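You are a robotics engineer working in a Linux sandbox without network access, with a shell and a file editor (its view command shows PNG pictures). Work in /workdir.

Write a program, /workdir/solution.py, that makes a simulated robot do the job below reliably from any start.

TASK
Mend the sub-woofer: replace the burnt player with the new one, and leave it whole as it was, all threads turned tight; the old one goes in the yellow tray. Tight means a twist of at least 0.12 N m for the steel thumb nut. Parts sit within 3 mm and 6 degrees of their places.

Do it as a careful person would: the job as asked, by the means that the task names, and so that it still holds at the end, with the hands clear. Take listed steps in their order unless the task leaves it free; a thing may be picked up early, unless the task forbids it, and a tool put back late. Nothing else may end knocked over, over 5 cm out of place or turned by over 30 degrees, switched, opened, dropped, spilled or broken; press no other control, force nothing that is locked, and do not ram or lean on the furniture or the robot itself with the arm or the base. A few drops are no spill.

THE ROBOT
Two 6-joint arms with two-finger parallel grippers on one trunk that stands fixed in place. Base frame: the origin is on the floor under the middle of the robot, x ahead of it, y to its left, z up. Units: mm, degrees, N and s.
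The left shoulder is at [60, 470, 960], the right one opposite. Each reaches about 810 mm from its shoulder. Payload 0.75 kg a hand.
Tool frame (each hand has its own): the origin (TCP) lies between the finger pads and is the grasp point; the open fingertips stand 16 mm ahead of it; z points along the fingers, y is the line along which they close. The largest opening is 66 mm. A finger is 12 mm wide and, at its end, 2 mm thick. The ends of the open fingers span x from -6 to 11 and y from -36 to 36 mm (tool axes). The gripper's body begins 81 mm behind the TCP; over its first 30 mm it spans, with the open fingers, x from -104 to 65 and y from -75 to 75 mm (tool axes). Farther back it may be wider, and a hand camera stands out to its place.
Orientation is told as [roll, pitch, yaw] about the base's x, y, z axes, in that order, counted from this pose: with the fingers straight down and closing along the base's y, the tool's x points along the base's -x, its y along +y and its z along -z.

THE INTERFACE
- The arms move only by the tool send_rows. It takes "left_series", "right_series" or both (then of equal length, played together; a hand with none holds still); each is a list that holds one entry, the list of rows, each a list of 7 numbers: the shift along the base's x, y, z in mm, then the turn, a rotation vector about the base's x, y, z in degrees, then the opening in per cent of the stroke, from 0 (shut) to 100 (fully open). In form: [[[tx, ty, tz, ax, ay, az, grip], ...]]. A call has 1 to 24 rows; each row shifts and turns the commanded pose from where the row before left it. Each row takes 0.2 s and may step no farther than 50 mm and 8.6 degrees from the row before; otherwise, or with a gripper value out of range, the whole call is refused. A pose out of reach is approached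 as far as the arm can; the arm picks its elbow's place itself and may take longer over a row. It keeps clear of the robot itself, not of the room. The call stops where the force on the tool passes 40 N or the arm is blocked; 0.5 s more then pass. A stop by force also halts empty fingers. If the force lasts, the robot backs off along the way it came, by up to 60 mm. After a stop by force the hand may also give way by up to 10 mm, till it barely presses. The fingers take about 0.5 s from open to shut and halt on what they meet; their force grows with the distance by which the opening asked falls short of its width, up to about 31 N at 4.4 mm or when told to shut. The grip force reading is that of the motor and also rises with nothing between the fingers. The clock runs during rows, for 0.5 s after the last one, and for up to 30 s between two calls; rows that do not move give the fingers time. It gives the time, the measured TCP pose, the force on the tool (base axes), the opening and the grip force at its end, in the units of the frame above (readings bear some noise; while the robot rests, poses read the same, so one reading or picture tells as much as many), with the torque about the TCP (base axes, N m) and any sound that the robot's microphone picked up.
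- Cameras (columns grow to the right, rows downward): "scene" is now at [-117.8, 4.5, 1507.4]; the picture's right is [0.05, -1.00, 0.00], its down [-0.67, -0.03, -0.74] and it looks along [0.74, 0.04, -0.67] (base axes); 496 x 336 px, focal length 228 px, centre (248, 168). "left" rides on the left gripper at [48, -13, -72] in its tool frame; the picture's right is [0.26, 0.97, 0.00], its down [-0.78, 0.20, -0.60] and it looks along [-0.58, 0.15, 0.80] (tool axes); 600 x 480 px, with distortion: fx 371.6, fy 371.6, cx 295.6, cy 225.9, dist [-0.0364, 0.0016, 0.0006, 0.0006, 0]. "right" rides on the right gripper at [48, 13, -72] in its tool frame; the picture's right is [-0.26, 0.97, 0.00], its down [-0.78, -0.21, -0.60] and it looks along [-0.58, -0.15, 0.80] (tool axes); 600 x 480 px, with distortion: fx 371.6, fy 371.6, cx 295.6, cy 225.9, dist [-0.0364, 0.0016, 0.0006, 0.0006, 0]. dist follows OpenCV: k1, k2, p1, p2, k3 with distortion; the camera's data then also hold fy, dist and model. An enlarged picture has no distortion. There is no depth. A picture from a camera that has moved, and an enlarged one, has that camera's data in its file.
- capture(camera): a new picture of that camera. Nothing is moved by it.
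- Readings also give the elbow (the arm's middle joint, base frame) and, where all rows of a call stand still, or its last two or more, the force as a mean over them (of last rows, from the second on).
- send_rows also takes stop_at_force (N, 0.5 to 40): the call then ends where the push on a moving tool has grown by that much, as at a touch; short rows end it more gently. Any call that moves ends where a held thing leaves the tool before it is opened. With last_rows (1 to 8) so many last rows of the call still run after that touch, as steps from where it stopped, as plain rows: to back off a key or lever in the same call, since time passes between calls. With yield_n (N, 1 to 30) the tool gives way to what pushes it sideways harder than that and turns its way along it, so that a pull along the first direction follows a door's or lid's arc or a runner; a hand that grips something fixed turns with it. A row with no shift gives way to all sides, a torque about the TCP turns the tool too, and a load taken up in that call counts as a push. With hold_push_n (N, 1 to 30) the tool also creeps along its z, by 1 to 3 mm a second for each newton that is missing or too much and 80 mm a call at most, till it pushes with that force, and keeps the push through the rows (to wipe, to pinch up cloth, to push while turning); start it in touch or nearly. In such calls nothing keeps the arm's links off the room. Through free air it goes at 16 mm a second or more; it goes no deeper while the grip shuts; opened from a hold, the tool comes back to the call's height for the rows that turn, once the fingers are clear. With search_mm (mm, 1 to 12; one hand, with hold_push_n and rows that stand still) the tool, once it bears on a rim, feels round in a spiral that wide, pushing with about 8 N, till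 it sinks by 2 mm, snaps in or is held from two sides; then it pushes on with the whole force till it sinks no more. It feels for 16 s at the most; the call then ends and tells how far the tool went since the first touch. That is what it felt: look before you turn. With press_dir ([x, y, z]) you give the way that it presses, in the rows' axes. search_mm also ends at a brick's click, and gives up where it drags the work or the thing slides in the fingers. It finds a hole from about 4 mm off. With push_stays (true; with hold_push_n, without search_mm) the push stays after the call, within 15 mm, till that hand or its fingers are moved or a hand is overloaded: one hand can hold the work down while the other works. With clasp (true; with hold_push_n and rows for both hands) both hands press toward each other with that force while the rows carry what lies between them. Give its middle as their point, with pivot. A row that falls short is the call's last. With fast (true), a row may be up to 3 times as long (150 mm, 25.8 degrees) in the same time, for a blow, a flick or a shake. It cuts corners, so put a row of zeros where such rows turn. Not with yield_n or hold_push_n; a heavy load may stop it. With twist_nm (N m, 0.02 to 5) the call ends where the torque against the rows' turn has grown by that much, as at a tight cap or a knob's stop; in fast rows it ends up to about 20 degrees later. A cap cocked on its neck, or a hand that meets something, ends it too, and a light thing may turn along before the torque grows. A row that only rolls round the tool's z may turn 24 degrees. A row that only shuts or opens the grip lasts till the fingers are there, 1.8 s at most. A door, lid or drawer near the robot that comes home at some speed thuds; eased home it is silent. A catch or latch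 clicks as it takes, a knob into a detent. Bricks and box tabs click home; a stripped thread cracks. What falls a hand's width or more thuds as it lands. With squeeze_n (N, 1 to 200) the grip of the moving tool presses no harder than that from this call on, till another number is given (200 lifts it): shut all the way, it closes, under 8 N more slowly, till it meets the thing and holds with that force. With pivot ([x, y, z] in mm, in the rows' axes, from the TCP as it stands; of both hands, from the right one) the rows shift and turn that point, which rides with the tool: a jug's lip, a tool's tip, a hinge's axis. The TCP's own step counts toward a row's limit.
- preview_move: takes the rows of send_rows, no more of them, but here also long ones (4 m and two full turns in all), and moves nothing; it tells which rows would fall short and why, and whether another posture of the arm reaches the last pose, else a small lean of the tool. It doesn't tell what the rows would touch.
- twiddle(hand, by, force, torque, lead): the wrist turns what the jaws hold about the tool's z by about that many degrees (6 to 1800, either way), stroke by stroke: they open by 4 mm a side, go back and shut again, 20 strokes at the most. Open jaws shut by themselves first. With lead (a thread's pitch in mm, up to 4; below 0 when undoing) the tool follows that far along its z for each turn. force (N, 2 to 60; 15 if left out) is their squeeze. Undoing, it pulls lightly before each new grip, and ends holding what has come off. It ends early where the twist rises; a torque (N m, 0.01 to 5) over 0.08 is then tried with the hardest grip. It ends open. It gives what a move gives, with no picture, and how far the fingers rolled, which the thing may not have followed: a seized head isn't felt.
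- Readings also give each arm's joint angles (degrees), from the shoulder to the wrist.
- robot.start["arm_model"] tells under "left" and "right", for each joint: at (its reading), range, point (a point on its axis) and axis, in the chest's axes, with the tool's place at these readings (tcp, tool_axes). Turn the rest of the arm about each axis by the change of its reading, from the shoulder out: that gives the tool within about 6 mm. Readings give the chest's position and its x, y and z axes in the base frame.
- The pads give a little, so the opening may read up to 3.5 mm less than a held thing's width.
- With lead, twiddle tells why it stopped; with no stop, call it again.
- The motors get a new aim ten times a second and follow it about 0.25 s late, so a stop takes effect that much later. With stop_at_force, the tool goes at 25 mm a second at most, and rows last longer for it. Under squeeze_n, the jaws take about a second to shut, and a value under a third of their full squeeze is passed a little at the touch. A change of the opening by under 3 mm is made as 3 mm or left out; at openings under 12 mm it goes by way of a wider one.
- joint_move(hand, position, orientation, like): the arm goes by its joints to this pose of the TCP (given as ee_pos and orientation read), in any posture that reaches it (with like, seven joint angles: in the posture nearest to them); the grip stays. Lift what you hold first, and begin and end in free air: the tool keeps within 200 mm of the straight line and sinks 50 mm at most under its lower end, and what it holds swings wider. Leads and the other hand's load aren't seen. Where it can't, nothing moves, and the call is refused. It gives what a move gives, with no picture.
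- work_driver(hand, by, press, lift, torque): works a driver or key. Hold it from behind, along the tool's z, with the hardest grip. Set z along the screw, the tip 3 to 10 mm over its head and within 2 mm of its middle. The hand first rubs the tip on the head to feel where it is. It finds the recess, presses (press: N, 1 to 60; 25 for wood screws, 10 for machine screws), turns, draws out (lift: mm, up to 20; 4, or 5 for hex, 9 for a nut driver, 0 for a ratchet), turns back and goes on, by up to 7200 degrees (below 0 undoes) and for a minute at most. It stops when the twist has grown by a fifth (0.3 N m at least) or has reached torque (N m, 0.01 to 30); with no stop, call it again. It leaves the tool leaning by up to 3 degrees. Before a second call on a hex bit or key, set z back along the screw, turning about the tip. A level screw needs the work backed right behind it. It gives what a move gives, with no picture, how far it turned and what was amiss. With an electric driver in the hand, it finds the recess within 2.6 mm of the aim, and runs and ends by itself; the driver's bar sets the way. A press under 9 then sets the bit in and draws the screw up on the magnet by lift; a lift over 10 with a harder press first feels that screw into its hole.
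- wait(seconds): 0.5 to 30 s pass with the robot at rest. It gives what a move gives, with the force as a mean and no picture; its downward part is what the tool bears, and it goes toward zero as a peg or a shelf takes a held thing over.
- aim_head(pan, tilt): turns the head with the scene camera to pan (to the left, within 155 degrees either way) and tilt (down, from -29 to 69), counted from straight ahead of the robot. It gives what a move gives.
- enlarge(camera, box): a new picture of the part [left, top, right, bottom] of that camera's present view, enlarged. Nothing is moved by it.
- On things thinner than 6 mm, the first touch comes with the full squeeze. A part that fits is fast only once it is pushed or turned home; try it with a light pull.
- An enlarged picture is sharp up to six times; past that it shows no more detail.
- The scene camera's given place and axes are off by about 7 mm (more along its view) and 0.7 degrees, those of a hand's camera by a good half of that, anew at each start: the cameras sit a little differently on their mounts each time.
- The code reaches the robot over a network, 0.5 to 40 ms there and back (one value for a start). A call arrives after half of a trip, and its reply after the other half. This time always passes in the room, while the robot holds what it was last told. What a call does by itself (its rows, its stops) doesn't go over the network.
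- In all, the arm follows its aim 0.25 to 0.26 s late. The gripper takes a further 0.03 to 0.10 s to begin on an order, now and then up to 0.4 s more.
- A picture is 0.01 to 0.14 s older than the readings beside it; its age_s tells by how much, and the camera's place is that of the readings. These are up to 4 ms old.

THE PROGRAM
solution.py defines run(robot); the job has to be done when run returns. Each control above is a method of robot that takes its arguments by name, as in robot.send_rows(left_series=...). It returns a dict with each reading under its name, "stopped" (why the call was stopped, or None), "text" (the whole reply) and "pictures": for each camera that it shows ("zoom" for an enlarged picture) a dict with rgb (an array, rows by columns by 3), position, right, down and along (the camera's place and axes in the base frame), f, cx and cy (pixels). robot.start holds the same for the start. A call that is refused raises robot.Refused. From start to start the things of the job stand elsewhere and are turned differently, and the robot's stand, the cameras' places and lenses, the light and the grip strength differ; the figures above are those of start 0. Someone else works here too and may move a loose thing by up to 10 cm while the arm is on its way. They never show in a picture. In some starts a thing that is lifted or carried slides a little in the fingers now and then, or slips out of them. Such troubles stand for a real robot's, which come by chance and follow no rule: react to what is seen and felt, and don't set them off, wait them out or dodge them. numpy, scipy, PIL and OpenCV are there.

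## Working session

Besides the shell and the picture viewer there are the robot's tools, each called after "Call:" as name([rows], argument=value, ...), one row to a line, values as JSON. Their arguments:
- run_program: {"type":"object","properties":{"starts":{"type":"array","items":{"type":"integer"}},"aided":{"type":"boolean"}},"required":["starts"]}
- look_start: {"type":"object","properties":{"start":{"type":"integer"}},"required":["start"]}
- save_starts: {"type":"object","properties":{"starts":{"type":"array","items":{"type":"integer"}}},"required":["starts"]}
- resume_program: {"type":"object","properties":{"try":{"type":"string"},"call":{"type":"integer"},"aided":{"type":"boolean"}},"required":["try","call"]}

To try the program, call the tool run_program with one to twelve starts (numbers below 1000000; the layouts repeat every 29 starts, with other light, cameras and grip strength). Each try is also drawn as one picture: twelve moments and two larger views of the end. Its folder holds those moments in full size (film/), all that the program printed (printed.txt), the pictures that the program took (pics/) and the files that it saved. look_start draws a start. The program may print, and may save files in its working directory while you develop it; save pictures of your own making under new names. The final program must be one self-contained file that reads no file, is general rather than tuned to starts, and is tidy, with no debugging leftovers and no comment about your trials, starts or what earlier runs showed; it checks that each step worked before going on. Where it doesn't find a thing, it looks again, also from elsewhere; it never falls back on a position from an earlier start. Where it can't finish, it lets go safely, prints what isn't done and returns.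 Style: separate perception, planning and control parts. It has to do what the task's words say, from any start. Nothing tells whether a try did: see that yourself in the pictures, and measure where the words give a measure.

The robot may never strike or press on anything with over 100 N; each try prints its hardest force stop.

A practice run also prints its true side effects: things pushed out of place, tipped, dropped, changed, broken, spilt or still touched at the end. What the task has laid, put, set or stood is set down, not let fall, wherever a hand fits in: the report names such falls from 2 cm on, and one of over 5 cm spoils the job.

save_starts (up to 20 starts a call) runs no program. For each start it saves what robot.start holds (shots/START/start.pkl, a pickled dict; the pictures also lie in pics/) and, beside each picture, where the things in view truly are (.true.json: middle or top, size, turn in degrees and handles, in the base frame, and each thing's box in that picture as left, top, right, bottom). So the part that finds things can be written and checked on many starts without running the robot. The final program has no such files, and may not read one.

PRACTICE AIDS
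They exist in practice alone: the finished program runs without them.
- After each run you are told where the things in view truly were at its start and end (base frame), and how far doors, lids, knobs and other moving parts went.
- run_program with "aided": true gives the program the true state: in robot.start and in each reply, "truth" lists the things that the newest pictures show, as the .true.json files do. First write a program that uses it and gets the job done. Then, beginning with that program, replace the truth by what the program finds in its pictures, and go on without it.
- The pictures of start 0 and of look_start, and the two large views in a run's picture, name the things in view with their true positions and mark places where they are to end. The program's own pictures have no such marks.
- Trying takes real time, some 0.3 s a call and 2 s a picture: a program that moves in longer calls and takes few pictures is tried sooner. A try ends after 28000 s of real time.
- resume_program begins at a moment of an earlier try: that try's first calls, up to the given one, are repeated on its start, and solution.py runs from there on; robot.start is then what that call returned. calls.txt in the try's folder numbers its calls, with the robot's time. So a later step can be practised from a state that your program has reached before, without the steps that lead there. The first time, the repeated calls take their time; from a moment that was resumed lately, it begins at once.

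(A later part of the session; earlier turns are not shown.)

Call:
run_program(starts=[3103,3105,3107,3109,3111,3114,3116,3118,3121,3124,3127,3130], aided=true)

```text
start 3103: the program crashed; ended at 1555 s after 516 calls; force stops 0; side effects: sub cabinet was pushed out of place; picture: runs/064_start3103/film.png
truly, at the start (base frame, mm): new player middle [597.0, -63.0, 756.0], turned 128.0 degrees; sub-woofer face panel middle [495.0, 100.0, 870.0], turned -90.0 degrees; black control knob middle [419.0, 138.0, 890.0], turned -90.0 degrees; black control knob middle [455.0, 138.0, 890.0], turned -90.0 degrees; black control knob middle [491.0, 138.0, 890.0], turned -90.0 degrees; burnt player middle [465.0, 62.0, 866.0], turned -90.0 degrees; yellow tray top [383.0, -103.0, 744.0], turned 105.0 degrees; yellow tray middle [383.0, -103.0, 751.0], turned 105.0 degrees; small sub-woofer middle [495.0, 100.0, 817.0], turned -90.0 degrees
truly, at the end (base frame, mm): new player middle [597.0, -63.0, 756.0], turned 128.0 degrees; clamp frame middle [396.0, 122.0, 861.0], turned -88.0 degrees; steel thumb nut middle [342.0, 120.0, 871.0], turned -88.0 degrees; steel thumb nut middle [448.0, 124.0, 871.0], turned -88.0 degrees; sub-woofer face panel middle [391.0, 280.0, 831.0], turned 1.0 degrees; black control knob middle [531.0, 325.0, 747.0], turned -70.0 degrees; black control knob middle [576.0, 311.0, 747.0], turned -90.0 degrees; burnt player middle [395.0, 122.0, 866.0], turned -88.0 degrees; yellow tray top [383.0, -103.0, 744.0], turned 105.0 degrees; small sub-woofer middle [424.0, 161.0, 817.0], turned -88.0 degrees; yellow tray middle [383.0, -103.0, 751.0], turned 105.0 degrees; rear right speaker middle [575.0, 475.0,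 792.0], turned -90.0 degrees; sub-woofer leaflet middle [759.0, 217.0, 873.0], turned -98.0 degrees
250 sx END
321 s5 ** DROP at 14
Trying again: the face panel is not where it was expected.
326 s5 ** found [-12.   8. 145.] 0 true ([-15.0, 12.0, 145.0], 1)
371 s16 ** DROP at 102
Trying again: the face panel is not where it was expected.
440 s16 ** found [ -3.  13. 208.] 1 true ([-33.0, 124.0, 90.0], 48)
Trying again: the face panel was not found.
Trying again: the face panel is not where it was expected.
512 s16 ** found [ -3.  13. 208.] 1 true ([-33.0, 124.0, 90.0], 48)
Trying again: the face panel was not found.
<run_path>.Lost: the face panel is not where it was expected

dev

start 3105: the program crashed; ended at 1190 s after 390 calls; force stops 0; side effects: sub cabinet was pushed out of place; picture: runs/064_start3105/film.png
truly, at the start (base frame, mm): new player middle [457.0, -60.0, 756.0], turned -125.0 degrees; sub-woofer face panel middle [495.0, 100.0, 870.0], turned -90.0 degrees; black control knob middle [419.0, 138.0, 890.0], turned -90.0 degrees; black control knob middle [491.0, 138.0, 890.0], turned -90.0 degrees; burnt player middle [465.0, 62.0, 866.0], turned -90.0 degrees; yellow tray top [342.0, -100.0, 744.0], turned -79.0 degrees; small sub-woofer middle [495.0, 100.0, 817.0], turned -90.0 degrees; yellow tray middle [342.0, -100.0, 751.0], turned -79.0 degrees; rear right speaker middle [575.0, 475.0, 792.0], turned -90.0 degrees
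truly, at the end (base frame, mm): new player middle [457.0, -60.0, 756.0], turned -125.0 degrees; clamp frame middle [401.0, 103.0, 861.0], turned -89.0 degrees; steel thumb nut middle [347.0, 103.0, 871.0], turned -89.0 degrees; steel thumb nut middle [453.0, 104.0, 871.0], turned -89.0 degrees; sub-woofer face panel middle [380.0, 461.0, 758.0], turned -3.0 degrees; black control knob middle [540.0, 329.0, 747.0], turned -88.0 degrees; black control knob middle [586.0, 297.0, 747.0], turned -88.0 degrees; black control knob middle [585.0, 344.0, 747.0], turned -148.0 degrees; burnt player middle [400.0, 104.0, 866.0], turned -89.0 degrees; yellow tray top [342.0, -100.0, 744.0], turned -79.0 degrees; small sub-woofer middle [429.0, 142.0, 817.0], turned -89.0 degrees; rear right speaker middle [575.0, 475.0, 792.0], turned -90.0 degrees; yellow audio lead middle [383.0, 652.0, 742.0]; front right speaker middle [575.0, 570.0, 792.0], turned -90.0 degrees; red audio lead middle [455.0, 665.0, 743.0]
182 sx END
254 s5 ** DROP at 115
Trying again: the face panel is not where it was expected.
319 s5 ** found [-36. 211. 214.] 1 true ([-30.0, 313.0, 19.0], 177)
Trying again: the face panel was not found.
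Trying again: the face panel is not where it was expected.
386 s5 ** found [-36. 211. 214.] 1 true ([-30.0, 313.0, 19.0], 177)
Trying again: the face panel was not found.
<run_path>.Lost: the face panel is not where it was expected

dev

start 3107: the program crashed; ended at 1556 s after 479 calls; force stops 0; side effects: sub cabinet was pushed out of place; picture: runs/064_start3107/film.png
truly, at the start (base frame, mm): new player middle [510.0, -63.0, 756.0], turned -149.0 degrees; sub-woofer face panel middle [495.0, 100.0, 870.0], turned -90.0 degrees; black control knob middle [455.0, 138.0, 890.0], turned -90.0 degrees; black control knob middle [491.0, 138.0, 890.0], turned -90.0 degrees; burnt player middle [465.0, 62.0, 866.0], turned -90.0 degrees; yellow tray top [320.0, -114.0, 744.0], turned -87.0 degrees; yellow tray middle [320.0, -114.0, 751.0], turned -87.0 degrees; small sub-woofer middle [495.0, 100.0, 817.0], turned -90.0 degrees; rear right speaker middle [575.0, 475.0, 792.0], turned -90.0 degrees
truly, at the end (base frame, mm): new player middle [510.0, -63.0, 756.0], turned -149.0 degrees; clamp frame middle [390.0, 100.0, 861.0], turned -88.0 degrees; steel thumb nut middle [443.0, 101.0, 871.0], turned -88.0 degrees; sub-woofer face panel middle [401.0, 252.0, 834.0], turned 2.0 degrees; black control knob middle [539.0, 302.0, 747.0], turned -59.0 degrees; black control knob middle [539.0, 347.0, 747.0], turned -149.0 degrees; burnt player middle [390.0, 100.0, 866.0], turned -88.0 degrees; yellow tray top [320.0, -114.0, 744.0], turned -87.0 degrees; small sub-woofer middle [418.0, 139.0, 817.0], turned -88.0 degrees; yellow tray middle [320.0, -114.0, 751.0], turned -87.0 degrees; rear right speaker middle [575.0, 475.0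, 792.0], turned -90.0 degrees
223 sx END
248 s5 ** DROP at 33
Trying again: the face panel is not where it was expected.
283 s5 ** found [-14. 118.  91.] 48 true ([-13.0, 118.0, 90.0], 48)
333 s16 ** DROP at 99
Trying again: the face panel is not where it was expected.
403 s16 ** found [ -6.  23. 206.] 1 true ([-13.0, 113.0, 92.0], 51)
Trying again: the face panel was not found.
Trying again: the face panel is not where it was expected.
475 s16 ** found [ -6.  23. 206.] 1 true ([-13.0, 113.0, 92.0], 51)
Trying again: the face panel was not found.
<run_path>.Lost: the face panel is not where it was expected

dev

start 3109: the program crashed; ended at 1130 s after 380 calls; force stops 0; side effects: none; picture: runs/064_start3109/film.png
truly, at the start (base frame, mm): new player middle [496.0, -46.0, 756.0], turned -176.0 degrees; sub-woofer face panel middle [445.0, 100.0, 870.0], turned -90.0 degrees; black control knob middle [369.0, 138.0, 890.0], turned -90.0 degrees; black control knob middle [405.0, 138.0, 890.0], turned -90.0 degrees; black control knob middle [441.0, 138.0, 890.0], turned -90.0 degrees; burnt player middle [415.0, 62.0, 866.0], turned -90.0 degrees; yellow tray top [363.0, -86.0, 744.0], turned -121.0 degrees; yellow tray middle [363.0, -86.0, 751.0], turned -121.0 degrees; small sub-woofer middle [445.0, 100.0, 817.0], turned -90.0 degrees
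truly, at the end (base frame, mm): new player middle [496.0, -46.0, 756.0], turned -176.0 degrees; clamp frame middle [381.0, 91.0, 861.0], turned -89.0 degrees; steel thumb nut middle [327.0, 90.0, 871.0], turned -89.0 degrees; steel thumb nut middle [433.0, 92.0, 871.0], turned -89.0 degrees; sub-woofer face panel middle [393.0, 421.0, 758.0], turned 2.0 degrees; black control knob middle [567.0, 275.0, 747.0], turned -89.0 degrees; black control knob middle [554.0, 320.0, 747.0], turned -89.0 degrees; black control knob middle [597.0, 336.0, 747.0], turned -119.0 degrees; burnt player middle [380.0, 91.0, 866.0], turned -89.0 degrees; yellow tray top [363.0, -86.0, 744.0], turned -121.0 degrees; small sub-woofer middle [409.0, 130.0, 817.0], turned -89.0 degrees; rear right speaker middle [525.0, 475.0, 792.0], turned -90.0 degrees; front right speaker middle [525.0, 570.0, 792.0], turned -90.0 degrees; yellow audio lead middle [332.0, 653.0, 742.0]; red audio lead middle [405.0, 665.0, 743.0]; sub-woofer leaflet middle [718.0, 199.0, 873.0], turned -98.0 degrees
173 sx END
245 s5 ** DROP at 105
Trying again: the face panel is not where it was expected.
309 s5 ** found [ -9. 194. 203.] 1 true ([-6.0, 292.0, 18.0], 177)
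Trying again: the face panel was not found.
Trying again: the face panel is not where it was expected.
376 s5 ** found [ -9. 194. 203.] 1 true ([-6.0, 292.0, 18.0], 177)
Trying again: the face panel was not found.
<run_path>.Lost: the face panel is not where it was expected

dev

start 3111: the program crashed; ended at 1274 s after 390 calls; force stops 0; side effects: sub cabinet was pushed out of place; picture: runs/064_start3111/film.png
truly, at the start (base frame, mm): new player middle [544.0, -45.0, 756.0], turned 45.0 degrees; clamp frame middle [465.0, 62.0, 861.0], turned -90.0 degrees; sub-woofer face panel middle [495.0, 100.0, 870.0], turned -90.0 degrees; black control knob middle [419.0, 138.0, 890.0], turned -90.0 degrees; black control knob middle [455.0, 138.0, 890.0], turned -90.0 degrees; black control knob middle [491.0, 138.0, 890.0], turned -90.0 degrees; burnt player middle [465.0, 62.0, 866.0], turned -90.0 degrees; yellow tray top [311.0, -96.0, 744.0], turned -96.0 degrees; small sub-woofer middle [495.0, 100.0, 817.0], turned -90.0 degrees; yellow tray middle [311.0, -96.0, 751.0], turned -96.0 degrees
truly, at the end (base frame, mm): new player middle [544.0, -45.0, 756.0], turned 45.0 degrees; clamp frame middle [391.0, 114.0, 861.0], turned -87.0 degrees; steel thumb nut middle [337.0, 111.0, 871.0], turned -87.0 degrees; steel thumb nut middle [443.0, 117.0, 871.0], turned -87.0 degrees; sub-woofer face panel middle [394.0, 271.0, 831.0], turned 3.0 degrees; black control knob middle [539.0, 337.0, 747.0], turned -87.0 degrees; black control knob middle [587.0, 338.0, 747.0], turned -148.0 degrees; burnt player middle [391.0, 114.0, 866.0], turned -87.0 degrees; yellow tray top [311.0, -96.0, 744.0], turned -96.0 degrees; small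 sub-woofer middle [418.0, 153.0, 817.0], turned -87.0 degrees; yellow tray middle [311.0, -96.0, 751.0], turned -96.0 degrees; rear right speaker middle [575.0, 475.0, 792.0], turned -90.0 degrees
175 sx END
245 s5 ** DROP at 59
Trying again: the face panel is not where it was expected.
314 s5 ** found [ -4.  31. 199.] 2 true ([-25.0, 121.0, 91.0], 48)
Trying again: the face panel was not found.
Trying again: the face panel is not where it was expected.
386 s5 ** found [ -4.  31. 199.] 2 true ([-25.0, 121.0, 91.0], 48)
Trying again: the face panel was not found.
<run_path>.Lost: the face panel is not where it was expected

dev

start 3114: the program did not end by itself; ended at 1060 s after 513 calls; force stops 0; side effects: sub cabinet was pushed out of place; picture: runs/064_start3114/film.png
truly, at the start (base frame, mm): new player middle [390.0, 305.0, 756.0], turned 7.0 degrees; sub-woofer face panel middle [495.0, 150.0, 870.0], turned -90.0 degrees; black control knob middle [419.0, 188.0, 890.0], turned -90.0 degrees; black control knob middle [455.0, 188.0, 890.0], turned -90.0 degrees; black control knob middle [491.0, 188.0, 890.0], turned -90.0 degrees; burnt player middle [465.0, 112.0, 866.0], turned -90.0 degrees; yellow tray top [397.0, -15.0, 744.0], turned -111.0 degrees; yellow tray middle [397.0, -15.0, 751.0], turned -111.0 degrees; small sub-woofer middle [495.0, 150.0, 817.0], turned -90.0 degrees; rear right speaker middle [575.0, 525.0, 792.0], turned -90.0 degrees; front right speaker middle [575.0, 620.0, 792.0], turned -90.0 degrees
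truly, at the end (base frame, mm): new player middle [348.0, 496.0, 756.0], turned -87.0 degrees; clamp frame middle [417.0, 142.0, 861.0], turned -87.0 degrees; steel thumb nut middle [470.0, 145.0, 871.0], turned -88.0 degrees; sub-woofer face panel middle [424.0, 506.0, 773.0], turned 5.0 degrees; burnt player middle [417.0, 143.0, 866.0], turned -88.0 degrees; yellow tray top [397.0, -15.0, 744.0], turned -111.0 degrees; small sub-woofer middle [445.0, 182.0, 817.0], turned -88.0 degrees
260 sx END
330 s5 ** DROP at 107
Trying again: the face panel is not where it was expected.
395 s5 ** found [  0. 188. 207.] 2 true ([-13.0, 328.0, 31.0], 163)
Trying again: the face panel was not found.
Trying again: the new player was not found.
Trying again: the new player was not found.

start 3116: the program crashed; ended at 1051 s after 652 calls; force stops 0; side effects: sub cabinet was pushed out of place; picture: runs/064_start3116/film.png
truly, at the start (base frame, mm): new player middle [313.0, 151.0, 756.0], turned 76.0 degrees; sub-woofer face panel middle [445.0, 0.0, 870.0], turned -90.0 degrees; black control knob middle [369.0, 38.0, 890.0], turned -90.0 degrees; black control knob middle [405.0, 38.0, 890.0], turned -90.0 degrees; black control knob middle [441.0, 38.0, 890.0], turned -90.0 degrees; burnt player middle [415.0, -38.0, 866.0], turned -90.0 degrees; yellow tray top [355.0, -202.0, 744.0], turned 134.0 degrees; yellow tray middle [355.0, -202.0, 751.0], turned 134.0 degrees; small sub-woofer middle [445.0, 0.0, 817.0], turned -90.0 degrees
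truly, at the end (base frame, mm): new player middle [501.0, 256.0, 756.0], turned 119.0 degrees; sub-woofer face panel middle [368.0, 68.0, 870.0], turned -80.0 degrees; black control knob middle [553.0, 211.0, 747.0], turned -110.0 degrees; black control knob middle [344.0, 423.0, 747.0], turned -140.0 degrees; burnt player middle [345.0, 25.0, 866.0], turned -80.0 degrees; yellow tray top [355.0, -202.0, 744.0], turned 134.0 degrees; small sub-woofer middle [368.0, 68.0, 817.0], turned -80.0 degrees; yellow tray middle [355.0, -202.0, 751.0], turned 134.0 degrees; sub-woofer leaflet middle [728.0, 108.0, 873.0], turned -78.0 degrees; rear right speaker middle [525.0, 375.0, 792.0], turned -90.0 degrees
257 sx END
287 s5 ** DROP at 7
Trying again: the face panel is not where it was expected.
294 s5 ** found [ -4.  -6. 141.] 4 true ([-4.0, -8.0, 142.0], 4)
343 s16 ** DROP at 86
Trying again: the face panel is not where it was expected.
356 s16 ** found [ -9. 156.  83.] 36 true ([-0.0, 157.0, 76.0], 35)
498 s5 ** DROP at 32
Trying again: the face panel is not where it was expected.
515 s5 ** found [-12. 117.  90.] 48 true ([-10.0, 116.0, 91.0], 48)
562 s16 ** DROP at 12
Trying again: the face panel is not where it was expected.
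568 s16 ** found [-12.  10. 145.] 0 true ([-12.0, 8.0, 145.0], 1)
cycles done
dev

start 3118: the program crashed; ended at 1208 s after 386 calls; force stops 0; side effects: sub cabinet was pushed out of place; picture: runs/064_start3118/film.png
truly, at the start (base frame, mm): new player middle [553.0, -34.0, 756.0], turned 156.0 degrees; sub-woofer face panel middle [495.0, 100.0, 870.0], turned -90.0 degrees; black control knob middle [419.0, 138.0, 890.0], turned -90.0 degrees; black control knob middle [455.0, 138.0, 890.0], turned -90.0 degrees; black control knob middle [491.0, 138.0, 890.0], turned -90.0 degrees; burnt player middle [465.0, 62.0, 866.0], turned -90.0 degrees; yellow tray top [359.0, -83.0, 744.0], turned -133.0 degrees; yellow tray middle [359.0, -83.0, 751.0], turned -133.0 degrees; small sub-woofer middle [495.0, 100.0, 817.0], turned -90.0 degrees
truly, at the end (base frame, mm): new player middle [553.0, -34.0, 756.0], turned 156.0 degrees; clamp frame middle [397.0, 109.0, 861.0], turned -89.0 degrees; sub-woofer face panel middle [377.0, 429.0, 766.0], turned 2.0 degrees; black control knob middle [551.0, 323.0, 747.0], turned -118.0 degrees; black control knob middle [597.0, 323.0, 747.0], turned -89.0 degrees; burnt player middle [397.0, 110.0, 866.0], turned -89.0 degrees; yellow tray top [359.0, -83.0, 744.0], turned -133.0 degrees; small sub-woofer middle [426.0, 148.0, 817.0], turned -89.0 degrees; rear right speaker middle [575.0, 475.0, 792.0], turned -90.0 degrees; front right speaker middle [575.0, 570.0, 792.0], turned -90.0 degrees; yellow audio lead middle [382.0, 653.0, 742.0]; red audio lead middle [455.0, 665.0, 743.0]
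181 sx END
250 s5 ** DROP at 90
Trying again: the face panel is not where it was expected.
315 s5 ** found [-23. 174. 208.] 1 true ([-39.0, 284.0, 26.0], 176)
Trying again: the face panel was not found.
Trying again: the face panel is not where it was expected.
382 s5 ** found [-23. 174. 208.] 1 true ([-39.0, 284.0, 26.0], 176)
Trying again: the face panel was not found.
<run_path>.Lost: the face panel is not where it was expected

dev

start 3121: the program crashed; ended at 1732 s after 614 calls; force stops 0; side effects: sub cabinet was pushed out of place; picture: runs/064_start3121/film.png
truly, at the start (base frame, mm): new player middle [550.0, -161.0, 756.0], turned -137.0 degrees; sub-woofer face panel middle [445.0, 0.0, 870.0], turned -90.0 degrees; black control knob middle [369.0, 38.0, 890.0], turned -90.0 degrees; black control knob middle [405.0, 38.0, 890.0], turned -90.0 degrees; black control knob middle [441.0, 38.0, 890.0], turned -90.0 degrees; burnt player middle [415.0, -38.0, 866.0], turned -90.0 degrees; yellow tray top [341.0, -204.0, 744.0], turned -88.0 degrees; yellow tray middle [341.0, -204.0, 751.0], turned -88.0 degrees; small sub-woofer middle [445.0, 0.0, 817.0], turned -90.0 degrees
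truly, at the end (base frame, mm): new player middle [550.0, -161.0, 756.0], turned -137.0 degrees; clamp frame middle [344.0, 30.0, 861.0], turned -80.0 degrees; steel thumb nut middle [291.0, 21.0, 871.0], turned -80.0 degrees; steel thumb nut middle [395.0, 39.0, 871.0], turned -80.0 degrees; sub-woofer face panel middle [365.0, 341.0, 758.0], turned -9.0 degrees; black control knob middle [501.0, 233.0, 747.0], turned -79.0 degrees; black control knob middle [547.0, 232.0, 747.0], turned -109.0 degrees; black control knob middle [547.0, 188.0, 747.0], turned -109.0 degrees; burnt player middle [344.0, 30.0, 866.0], turned -80.0 degrees; yellow tray top [341.0, -204.0, 744.0], turned -88.0 degrees; small sub-woofer middle [366.0, 72.0, 817.0], turned -80.0 degrees; rear right speaker middle [525.0, 375.0, 792.0], turned -90.0 degrees; front right speaker middle [525.0, 470.0, 792.0], turned -90.0 degrees; yellow audio lead middle [332.0, 553.0, 742.0]; red audio lead middle [405.0, 565.0, 743.0]; yellow tray middle [341.0, -204.0, 751.0], turned -88.0 degrees
178 sx END
252 s5 ** DROP at 21
Trying again: the face panel is not where it was expected.
257 s5 ** found [ -0. -11. 137.] 5 true ([-4.0, -5.0, 142.0], 6)
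304 s16 ** DROP at 68
Trying again: the face panel is not where it was expected.
317 s16 ** found [ 41. 135.  84.] 37 true ([39.0, 143.0, 80.0], 37)
469 s5 ** DROP at 84
Trying again: the face panel is not where it was expected.
538 s5 ** found [ 12. 151. 209.] 2 true ([44.0, 267.0, 19.0], 177)
Trying again: the face panel was not found.
Trying again: the face panel is not where it was expected.
610 s5 ** found [ 12. 151. 209.] 2 true ([44.0, 267.0, 19.0], 177)
Trying again: the face panel was not found.
<run_path>.Lost: the face panel is not where it was expected

dev

start 3124: the program crashed; ended at 1398 s after 462 calls; force stops 0; side effects: sub cabinet was pushed out of place; picture: runs/064_start3124/film.png
truly, at the start (base frame, mm): new player middle [482.0, -175.0, 756.0], turned -75.0 degrees; sub-woofer face panel middle [445.0, 0.0, 870.0], turned -90.0 degrees; black control knob middle [369.0, 38.0, 890.0], turned -90.0 degrees; black control knob middle [405.0, 38.0, 890.0], turned -90.0 degrees; black control knob middle [441.0, 38.0, 890.0], turned -90.0 degrees; burnt player middle [415.0, -38.0, 866.0], turned -90.0 degrees; yellow tray top [353.0, -197.0, 744.0], turned -102.0 degrees; small sub-woofer middle [445.0, 0.0, 817.0], turned -90.0 degrees; yellow tray middle [353.0, -197.0, 751.0], turned -102.0 degrees; sub-woofer leaflet middle [706.0, 97.0, 873.0], turned -96.0 degrees; rear right speaker middle [525.0, 375.0, 792.0], turned -90.0 degrees
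truly, at the end (base frame, mm): new player middle [482.0, -175.0, 756.0], turned -75.0 degrees; clamp frame middle [341.0, 34.0, 861.0], turned -79.0 degrees; steel thumb nut middle [288.0, 24.0, 871.0], turned -79.0 degrees; sub-woofer face panel middle [349.0, 361.0, 764.0], turned -4.0 degrees; black control knob middle [501.0, 232.0, 747.0], turned -80.0 degrees; black control knob middle [546.0, 201.0, 747.0], turned -110.0 degrees; burnt player middle [341.0, 34.0, 866.0], turned -79.0 degrees; yellow tray top [353.0, -197.0, 744.0], turned -102.0 degrees; small sub-woofer middle [363.0, 76.0, 817.0], turned -79.0 degrees; rear right speaker middle [525.0, 375.0, 792.0], turned -90.0 degrees; front right speaker middle [525.0, 470.0, 792.0], turned -90.0 degrees; yellow audio lead middle [333.0, 552.0, 742.0]; red audio lead middle [405.0, 565.0, 743.0]; yellow tray middle [353.0, -197.0, 751.0], turned -102.0 degrees; test player middle [525.0, 583.0, 777.0], turned -90.0 degrees
262 sx END
327 s5 ** DROP at 115
Trying again: the face panel is not where it was expected.
391 s5 ** found [ 28. 176. 203.] 2 true ([33.0, 286.0, 25.0], 175)
Trying again: the face panel was not found.
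Trying again: the face panel is not where it was expected.
458 s5 ** found [ 28. 176. 203.] 2 true ([33.0, 286.0, 25.0], 175)
Trying again: the face panel was not found.
<run_path>.Lost: the face panel is not where it was expected

dev

start 3127: the program crashed; ended at 1735 s after 620 calls; force stops 0; side effects: none; picture: runs/064_start3127/film.png
truly, at the start (base frame, mm): new player middle [500.0, -54.0, 756.0], turned 34.0 degrees; clamp frame middle [365.0, 62.0, 861.0], turned -90.0 degrees; sub-woofer face panel middle [395.0, 100.0, 870.0], turned -90.0 degrees; black control knob middle [319.0, 138.0, 890.0], turned -90.0 degrees; black control knob middle [355.0, 138.0, 890.0], turned -90.0 degrees; black control knob middle [391.0, 138.0, 890.0], turned -90.0 degrees; burnt player middle [365.0, 62.0, 866.0], turned -90.0 degrees; yellow tray top [340.0, -92.0, 744.0], turned 93.0 degrees; small sub-woofer middle [395.0, 100.0, 817.0], turned -90.0 degrees; yellow tray middle [340.0, -92.0, 751.0], turned 93.0 degrees; rear right speaker middle [475.0, 475.0, 792.0], turned -90.0 degrees
truly, at the end (base frame, mm): new player middle [500.0, -54.0, 756.0], turned 34.0 degrees; clamp frame middle [367.0, 58.0, 861.0], turned -91.0 degrees; sub-woofer face panel middle [303.0, 388.0, 762.0], turned 35.0 degrees; black control knob middle [343.0, 409.0, 747.0], turned -151.0 degrees; black control knob middle [538.0, 320.0, 747.0], turned -150.0 degrees; black control knob middle [328.0, 458.0, 747.0], turned -36.0 degrees; burnt player middle [367.0, 58.0, 866.0], turned -91.0 degrees; yellow tray top [340.0, -92.0, 744.0], turned 93.0 degrees; small sub-woofer middle [397.0, 95.0, 817.0], turned -91.0 degrees; rear right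 speaker middle [475.0, 475.0, 792.0], turned -90.0 degrees; front right speaker middle [475.0, 570.0, 792.0], turned -90.0 degrees; sub-woofer leaflet middle [689.0, 334.0, 873.0], turned -83.0 degrees; yellow audio lead middle [283.0, 652.0, 742.0]; red audio lead middle [355.0, 665.0, 743.0]
192 sx END
258 s5 ** DROP at 109
Trying again: the face panel is not where it was expected.
268 s5 ** found [-17. 120.  90.] 48 true ([-15.0, 120.0, 91.0], 48)
314 s16 ** DROP at 107
Trying again: the face panel is not where it was expected.
329 s16 ** found [-28. 159.  73.] 34 true ([-30.0, 157.0, 76.0], 35)
484 s5 ** DROP at 100
Trying again: the face panel is not where it was expected.
549 s5 ** found [-11. 190. 202.] 2 true ([-90.0, 291.0, 22.0], 173)
Trying again: the face panel was not found.
Trying again: the face panel is not where it was expected.
616 s5 ** found [-11. 190. 202.] 2 true ([-90.0, 291.0, 22.0], 173)
Trying again: the face panel was not found.
<run_path>.Lost: the face panel is not where it was expected

dev

start 3130: the program crashed; ended at 1381 s after 726 calls; force stops 0; side effects: none; picture: runs/064_start3130/film.png
truly, at the start (base frame, mm): new player middle [542.0, -111.0, 756.0], turned 73.0 degrees; sub-woofer face panel middle [445.0, 100.0, 870.0], turned -90.0 degrees; black control knob middle [369.0, 138.0, 890.0], turned -90.0 degrees; black control knob middle [405.0, 138.0, 890.0], turned -90.0 degrees; black control knob middle [441.0, 138.0, 890.0], turned -90.0 degrees; burnt player middle [415.0, 62.0, 866.0], turned -90.0 degrees; yellow tray top [407.0, -73.0, 744.0], turned -117.0 degrees; small sub-woofer middle [445.0, 100.0, 817.0], turned -90.0 degrees; yellow tray middle [407.0, -73.0, 751.0],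 turned -117.0 degrees; rear right speaker middle [525.0, 475.0, 792.0], turned -90.0 degrees; sub-woofer leaflet middle [725.0, 258.0, 873.0], turned -91.0 degrees
truly, at the end (base frame, mm): new player middle [542.0, -111.0, 756.0], turned 73.0 degrees; clamp frame middle [381.0, 93.0, 861.0], turned -89.0 degrees; steel thumb nut middle [328.0, 93.0, 871.0], turned -89.0 degrees; steel thumb nut middle [434.0, 95.0, 871.0], turned -89.0 degrees; sub-woofer face panel middle [411.0, 132.0, 870.0], turned -89.0 degrees; black control knob middle [517.0, 318.0, 747.0], turned -89.0 degrees; black control knob middle [561.0, 304.0, 747.0], turned -58.0 degrees; black control knob middle [591.0, 334.0, 747.0], turned -89.0 degrees; burnt player middle [382.0, 93.0, 866.0], turned -89.0 degrees; yellow tray top [407.0, -73.0, 744.0], turned -117.0 degrees; small sub-woofer middle [411.0, 132.0, 817.0], turned -89.0 degrees; yellow tray middle [407.0, -73.0, 751.0], turned -117.0 degrees; sub-woofer leaflet middle [728.0, 257.0, 873.0], turned -92.0 degrees; rear right speaker middle [525.0, 475.0, 792.0], turned -90.0 degrees
210 sx END
280 s5 ** DROP at 65
Trying again: the face panel is not where it was expected.
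295 s5 ** found [-99.  89.  89.] 44 true ([-105.0, 87.0, 88.0], 44)
Trying again: a move fell short.
Trying again: a move fell short.
383 s16 ** DROP at 39
Trying again: the face panel is not where it was expected.
419 s16 ** found [-21. 125.  91.] 48 true ([-25.0, 123.0, 91.0], 48)
575 s5 ** DROP at 58
Trying again: the face panel is not where it was expected.
582 s5 ** found [-64.  95.  98.] 40 true ([-68.0, 95.0, 98.0], 40)
627 s16 ** DROP at 39
Trying again: the face panel is not where it was expected.
640 s16 ** found [-51. 102.  93.] 44 true ([-55.0, 102.0, 88.0], 45)
cycles done
dev
```

```bash
cd /workdir && cp old/final_060.py solution.py && cp -r src old/src_064 && python3 - <<'E'
import re
exec(open('tools/ed.py').read())
E
cat tools/ed.py; for f in src/*.py; do b=$(basename $f); cmp -s $f old/src_060/$b || echo differs $b; done
```

```text
def sub(f,a,b):
    f='/workdir/'+(f if '/' in f else 'src/'+f+'.py'); s=open(f).read(); assert a in s,(f,a); open(f,'w').write(s.replace(a,b,1))
def cut(f,a,z,b):
    f='/workdir/'+(f if '/' in f else 'src/'+f+'.py'); s=open(f).read(); i=s.index(a); j=s.index(z,i) if z else len(s); open(f,'w').write(s[:i]+b+s[j:])
differs b_vision.py
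differs d_world.py
differs g_plan.py
differs h_hand.py
differs i_eyes.py
differs j_skills.py
```

```bash
cd /workdir && cat src/h_hand.py
```

```text
# ======================================================================================
# Control: one hand
# ======================================================================================

STILL = np.zeros(6)


class Hand:
    """The joints are soft and sticky. The tool stops at a repeatable place only if it comes down
    to it the same way each time, and it follows small shifts much better than small turns."""
    STROKE = 66.
    STIFFNESS = np.array([43, 265, 227, 78, 37, 10.])  # of the joints, in N m for a radian
    SAG, DRAG = 5., 12.  # the loads, in N, by which the tool hangs under its aim at rest, and going up
    ROLL_FRICTION = .04  # N m

    def __init__(self, robot, side, calibration):
        self.robot, self.side, self.calibration = robot, side, calibration
        self.arm = calibration.arms[side]
        self.note(robot.start)
        self.told_mount = inv(self.arm.tool) @ View(robot.start["pictures"][side]).read
        calibration.mounts[side] = self.told_mount
        self.grip, self.load, self.sounds = 100., None, ""
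        self.aim = moved(self.read, self.SAG * self.give())  # the pose that the rows have commanded
        self.free_lag = STILL  # how the aim differed from the tool when that last came down in free air
        self.slanted = 0.  # the strain that the aim is set aside for

    # ---- readings

    def note(self, reply):
        angles = reply[self.side + "_orientation"]
        self.read = pose(Rotation.from_euler("xyz", angles, degrees=True).as_matrix() @ FINGERS_DOWN,
                         reply[self.side + "_ee_pos"])
        self.joints = np.array(reply[self.side + "_joint angles"], float)[Kinematics.MOVING]
        self.opening = float(reply[self.side + "_grip_width"])
        self.force = np.array(reply.get(self.side + "_mean force", reply[self.side + "_force"]), float)
        self.twist = -self.read[:3, 2] @ reply[self.side + "_torque"] - self.ROLL_FRICTION  # against a clockwise turn

    @property
    def pose(self):
        return self.calibration.tool(self.side, self.read, self.joints)

    @property
    def strain(self):
        """How far the aim pulls upward on the tool, in mm."""
        return self.aim[2, 3] - self.read[2, 3] - self.free_lag[2]

    def give(self):
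        """How the aim has to leave the tool for each newton of a plumb pull."""
        J = self.arm.jacobian(self.joints)
        return J @ np.degrees(np.degrees(J[2]) / 1000 / self.STIFFNESS)

    def miss(self, goal):
        """The way from the fingertips, or from the foot of their load, to where they are at the goal."""
        point = self.load.local[:3, 3] if self.load else TIP * UP
        return apply(goal, point) - apply(self.pose, point)

    def reading_for(self, goal):
        """What the tool will read when it truly is at the goal."""
        joints = self.joints.copy()
        for waypoint in route(self.arm, self.read, goal, 0)[3::4]:
            joints = self.arm.solve(waypoint, joints)
        read = goal
        for _ in range(3):
            joints = self.arm.solve(within_reach(self.arm, read), joints)
            read = read @ inv(self.calibration.tool(self.side, read, joints)) @ goal
        return within_reach(self.arm, read)

    # ---- moves through free air

    def send(self, steps, grips=None):
        grips = [self.grip] * len(steps) if grips is None else grips
        rows = [[float(value) for value in step] + [float(grip)] for step, grip in zip(steps, grips)]
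        self.grip = grips[-1]
        for first in range(0, len(rows), 24):
            try:
                reply = self.robot.send_rows(**{self.side + "_series": [rows[first:first + 24]]})
            except self.robot.Refused as refusal:
                raise Mishap(f"a move was refused: {refusal}") from refusal
            self.note(reply)
            self.sounds += " ".join(line for line in reply["text"].splitlines() if line.startswith("heard"))
            short = re.search(r"row (\d+).*short by", reply["text"])
            for step in steps[first:first + (int(short[1]) - 1 if short else 24)]:
                self.aim = moved(self.aim, step)
            if reply["stopped"]:
                self.aim, self.free_lag, self.slanted = pose(self.aim[:3, :3], self.read[:3, 3]), STILL, 0.
                if norm(gap(self.aim, self.read)) > 3:
                    self.aim = self.read
            if self.load and self.opening < self.load.width - 6:
                part, self.load = self.load, None
                part.place(part.pose)
                raise Lost(part)
            if reply["stopped"] or short:
                raise Mishap(reply["stopped"] or "a move fell short")

    def follow(self, aims, pause=1):
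        aims = [self.aim] + aims
        self.send([step for here, there in zip(aims, aims[1:]) for step in split(gap(there, here), 48)] + [STILL] * pause)

    def run_up(self, aim):
        """The pose over an aim from which every joint takes up its play on the way down."""
        outward = self.arm.outward(aim[:3, 3])
        return within_reach(self.arm, shift(*(25 * UP - 2 * outward + 3 * np.cross(UP, outward))) @ aim, 2)

    def come_down(self, way, aim):
        self.follow(way + [moved(aim, gap(way[-1], aim) * share) for share in (1, .6, .25, 0)], 2)
        self.free_lag, self.slanted = gap(self.aim, self.read), 0.

    def travel(self, goal, via=()):
        """Goes to a pose by way of others, at a height at which hand and load pass over everything."""
        hanging = TIP
        if self.load:
            hanging = max(TIP, self.pose[2, 3] - apply(self.load.pose, np.concatenate(self.load.shape.corners))[:, 2].min())
        height = self.calibration.box()[2, 3] + CRUISE + hanging + self.read[2, 3] - self.pose[2, 3] + 10
        change = gap(goal, self.pose)
        if norm(change[:2]) < 8 and norm(change[3:]) < 8:
            height = 0
        aim = self.reading_for(goal)
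        stops = [self.aim, *[shift(z=height - T[2, 3]) @ T for T in map(self.reading_for, via)], self.run_up(aim)]
        self.come_down([T for here, there in zip(stops, stops[1:]) for T in route(self.arm, here, there, height)], aim)

    def settle(self, goal, across=.5, along=1.5):
        """Comes down to a nearby goal again and again, with a better aim each time, till it is there.
        The landings scatter, so it gets less choosy as it goes on."""
        wanted = self.reading_for(goal)
        for attempt in range(11):
            miss, twist, leeway = self.miss(goal), gap(wanted, self.read)[3:], .12 * attempt
            askew = attempt < 3 and (norm(twist[:2]) > 1.2 or abs(twist[2]) > .7)
            if attempt and self.force[2] > 7:
                if miss[2] < -3.5:
                    raise Mishap(f"something is in the way of the {self.side} hand")
                goal = shift(z=-miss[2]) @ goal
                miss[2] = (self.force[2] - 5) / 3
            if attempt and not askew and norm(miss[:2]) < across + leeway and abs(miss[2]) < along + leeway:
                return
            aim = moved(self.aim, gap(wanted, self.read)) if askew else shift(*miss * max(1 - attempt / 6, .4)) @ self.aim
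            aim = within_reach(self.arm, aim, 3)
            top = self.run_up(aim)
            self.come_down([moved(self.aim, gap(top, self.aim) / 2), top], aim)
        for _ in range(8):
            if abs(self.miss(goal)[2]) > along + 1:
                self.inch(np.clip(self.miss(goal)[2], -3, 4), goal)

    def glide(self, goal):
        """Goes straight to a nearby place without turning."""
        start = apply(self.pose, TIP * UP)
        for point in np.linspace(start, start + self.miss(goal), int(norm(self.miss(goal)) / 25) + 2)[1:]:
            self.send(split(np.r_[point - apply(self.pose, TIP * UP), 0, 0, 0], 10) + [STILL])

    def rise(self, height):
        strain = self.DRAG * self.give()[2]
        start = moved(self.aim, self.slant(strain) + np.r_[0, 0, max(strain - self.strain, 0), 0, 0, 0])
        self.follow([within_reach(self.arm, shift(z=z) @ start, 3) for z in np.linspace(0, height, int(height / 8) + 2)])

    def withdraw(self):
        """Lets go of what it isn't carrying, and rises clear of the work."""
        if not self.load and self.grip * self.STROKE / 100 < max(self.opening - 2, 1):
            self.ease()
            self.set_grip(self.opening + 10)
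        depth = self.calibration.box()[2, 3] + CRUISE + TIP - self.pose[2, 3]
        if depth > 0:
            self.rise(min(depth, 45))
        self.restate_aim()

    def restate_aim(self):
        """Rows only tell changes, and a stop leaves the commanded pose in doubt; this makes it known."""
        angles = Rotation.from_matrix(self.aim[:3, :3] @ FINGERS_DOWN).as_euler("xyz", degrees=True)
        with suppress(self.robot.Refused):
            self.note(self.robot.joint_move(hand=self.side, position=self.aim[:3, 3].tolist(), orientation=angles.tolist(),
                                            like=np.insert(self.joints, 2, 0).tolist()))

    def retire(self):
        """Goes out of the way of the other arm and of the scene camera."""
        side = np.sign(self.arm.shoulder[1])
        goal = pose(FINGERS_DOWN, self.arm.shoulder + (190, -40 * side, 130))
        if norm(gap(goal, self.pose)[:3]) > 40:
            self.travel(goal)

    # ---- moves in touch

        self.send([STILL], [float(np.clip(100 * opening / self.STROKE, 0, 100))])

    def slant(self, strain):
        """The step aside that makes a plumb force of a strain."""
        give, change, self.slanted = self.give(), strain - self.slanted, strain
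        return change * give / give[2] * (1, 1, 0, 1, 1, 1)

    def ease(self, lift=SAG):
        """Takes back what the hand presses or pulls with. With no lift, it just stays in touch."""
        self.slanted = lift * self.give()[2]
        self.send(split(self.free_lag + lift * self.give() - gap(self.aim, self.read), 8) + [STILL])

    def inch(self, height, toward=None):
        """A short step up or down, steered toward the plumb line through a pose unless that strains the elbow."""
        aside = np.zeros(2) if toward is None else np.clip(.6 * self.miss(toward)[:2], -1, 1)
        outward = self.arm.outward(self.read[:3, 3])[:2]
        push = self.force[:2] @ outward
        if abs(push) > 14:
            aside += outward * (push / 40 - aside @ outward)
        strain = self.strain + height / 2 if abs(self.strain) > 3 or height > 0 else 0
        self.send([np.r_[aside, height, 0, 0, 0] + self.slant(strain), STILL])

    def sink(self, goal, steer_above=0.):
        """Goes down over the goal till it bears lightly, or is 8 mm under it; gives the height left."""
        drag, self.sounds = np.clip(self.force[2], 2, 6), ""
        for _ in range(30):
            height = -self.miss(goal)[2]
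            if self.force[2] > drag + 4 or self.strain < -8 or height < -8:
                break
            self.inch(-4 if height > 6 else -2.5, goal if height > steer_above and self.strain > -3 else None)
        return -self.miss(goal)[2]

    def press(self, force):
        """Presses down with up to that force; tells whether something has snapped home."""
        while self.force[2] < force and norm(self.force) < 35 and self.strain > -60 and "snap" not in self.sounds:
            self.inch(-3 if self.force[2] < 24 else -1.5)
        return "snap" in self.sounds

    def pull(self, height, force, yielding=2.5):
        """Draws straight up with up to that force; tells whether the thing has come free by that height.
        It eases off where more than the thing's own weight has come along by `yielding` mm."""
        start, self.sounds = self.pose, ""
        self.ease()
        while self.force[2] > -force and self.strain < 75:
            self.inch(3, start)
            risen = -self.miss(start)[2]
            if self.force[2] < -11 and "pop" not in self.sounds:
                if risen > yielding:
                    break
            elif risen >= height:
                return True
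        self.ease()
        return "pop" in self.sounds

    def bear_down(self, force):
        """Presses on what the fingertips touch with about that force, or as hard as the arm gets to."""
        with suppress(Mishap):
            for _ in range(10):
                if self.force[2] < force - 2:
                    self.send(split(-min(force - self.force[2], 7) * self.give(), 8) + [STILL] * 2)

    def lift_off(self, goal):
        """Leaves what it bears on till it is as high as the goal; a stretched arm trails far behind its aim."""
        self.ease()
        for _ in range(12):
            if self.miss(goal)[2] > 0:
                self.inch(5, goal)

    def drag(self, goal):
        """Takes what it grips along over the table. Across the arm, the aim has to run far ahead for that."""
        way = unit(self.miss(goal) * (1, 1, 0))
        for _ in range(60):
            miss, across = self.miss(goal) * (1, 1, 0), np.cross(UP, self.arm.outward(self.read[:3, 3]))
            if miss @ way < 3:
                return
            if norm(self.force[:2]) > 28 or norm(gap(self.aim, self.read)[:2]) > 70:
                break
            step = .4 * (miss - way * (miss @ way)) + way * min(miss @ way, 6)
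            step += across * (step @ across) + UP * np.clip((self.SAG + 1) * self.give()[2] - self.strain, -5, 5)
            self.send(split(np.r_[step, gap(goal, self.pose)[3:] * (.3, .3, .6)], 5))
        raise Mishap("what the hand drags is stuck")

    def stroke(self, angle, end, count=1, shares=(.5, .5, 0)):
        """Opens, rolls back by the angle, grips and turns by these shares of it toward the pose `end`.
        Angles run anticlockwise from above. Along the closing line the aim follows the force, not the eye."""
        miss, askew, closing = self.miss(end), gap(end, self.pose)[3:], self.pose[:3, 1]
        outward, push = self.arm.outward(self.read[:3, 3]), self.force * (1, 1, 0) * min(1, 8 / norm(self.force + 1e-6))
        push -= outward * (push @ outward) * (1 - np.sqrt(np.clip(self.arm.slack(self.read) / 150, 0, 1)))
        miss = .5 * (miss - closing * (miss @ closing)) + .07 * push
        fix = np.r_[np.clip(miss, -4, 4), np.clip(.5 * askew, -3, 3) * (norm(askew) > 1.5)]
        roll = np.r_[0, 0, 0, -moved(self.aim, fix)[:3, 2] * angle]
        steps = [share * roll for share in (0, 0, -.5, -.5, 0, *shares)] * count
        steps[1] = fix
        self.send(steps, ([100 * 28 / self.STROKE] * 4 + [0.] * (1 + len(shares))) * count)

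    def wind(self, angle, notable):
        """Rolls clockwise by a small angle; gives the twist that the gripped thing then takes.
        A notable twist is the mean of several readings."""
        self.send([np.r_[0, 0, 0, self.aim[:3, 2] * angle]])
        twists = [self.twist]
        while len(twists) < 6 and np.mean(twists) > notable - .03 / len(twists):
            self.send([STILL])
            twists.append(self.twist)
        return np.mean(twists)


def split(six, pace):
    """A move as rows of at most that many mm, and of a turn that a row allows."""
    count = int(max(1, np.ceil(norm(six[:3]) / pace), np.ceil(norm(six[3:]) / 8.4)))
    return [six / count] * count
```

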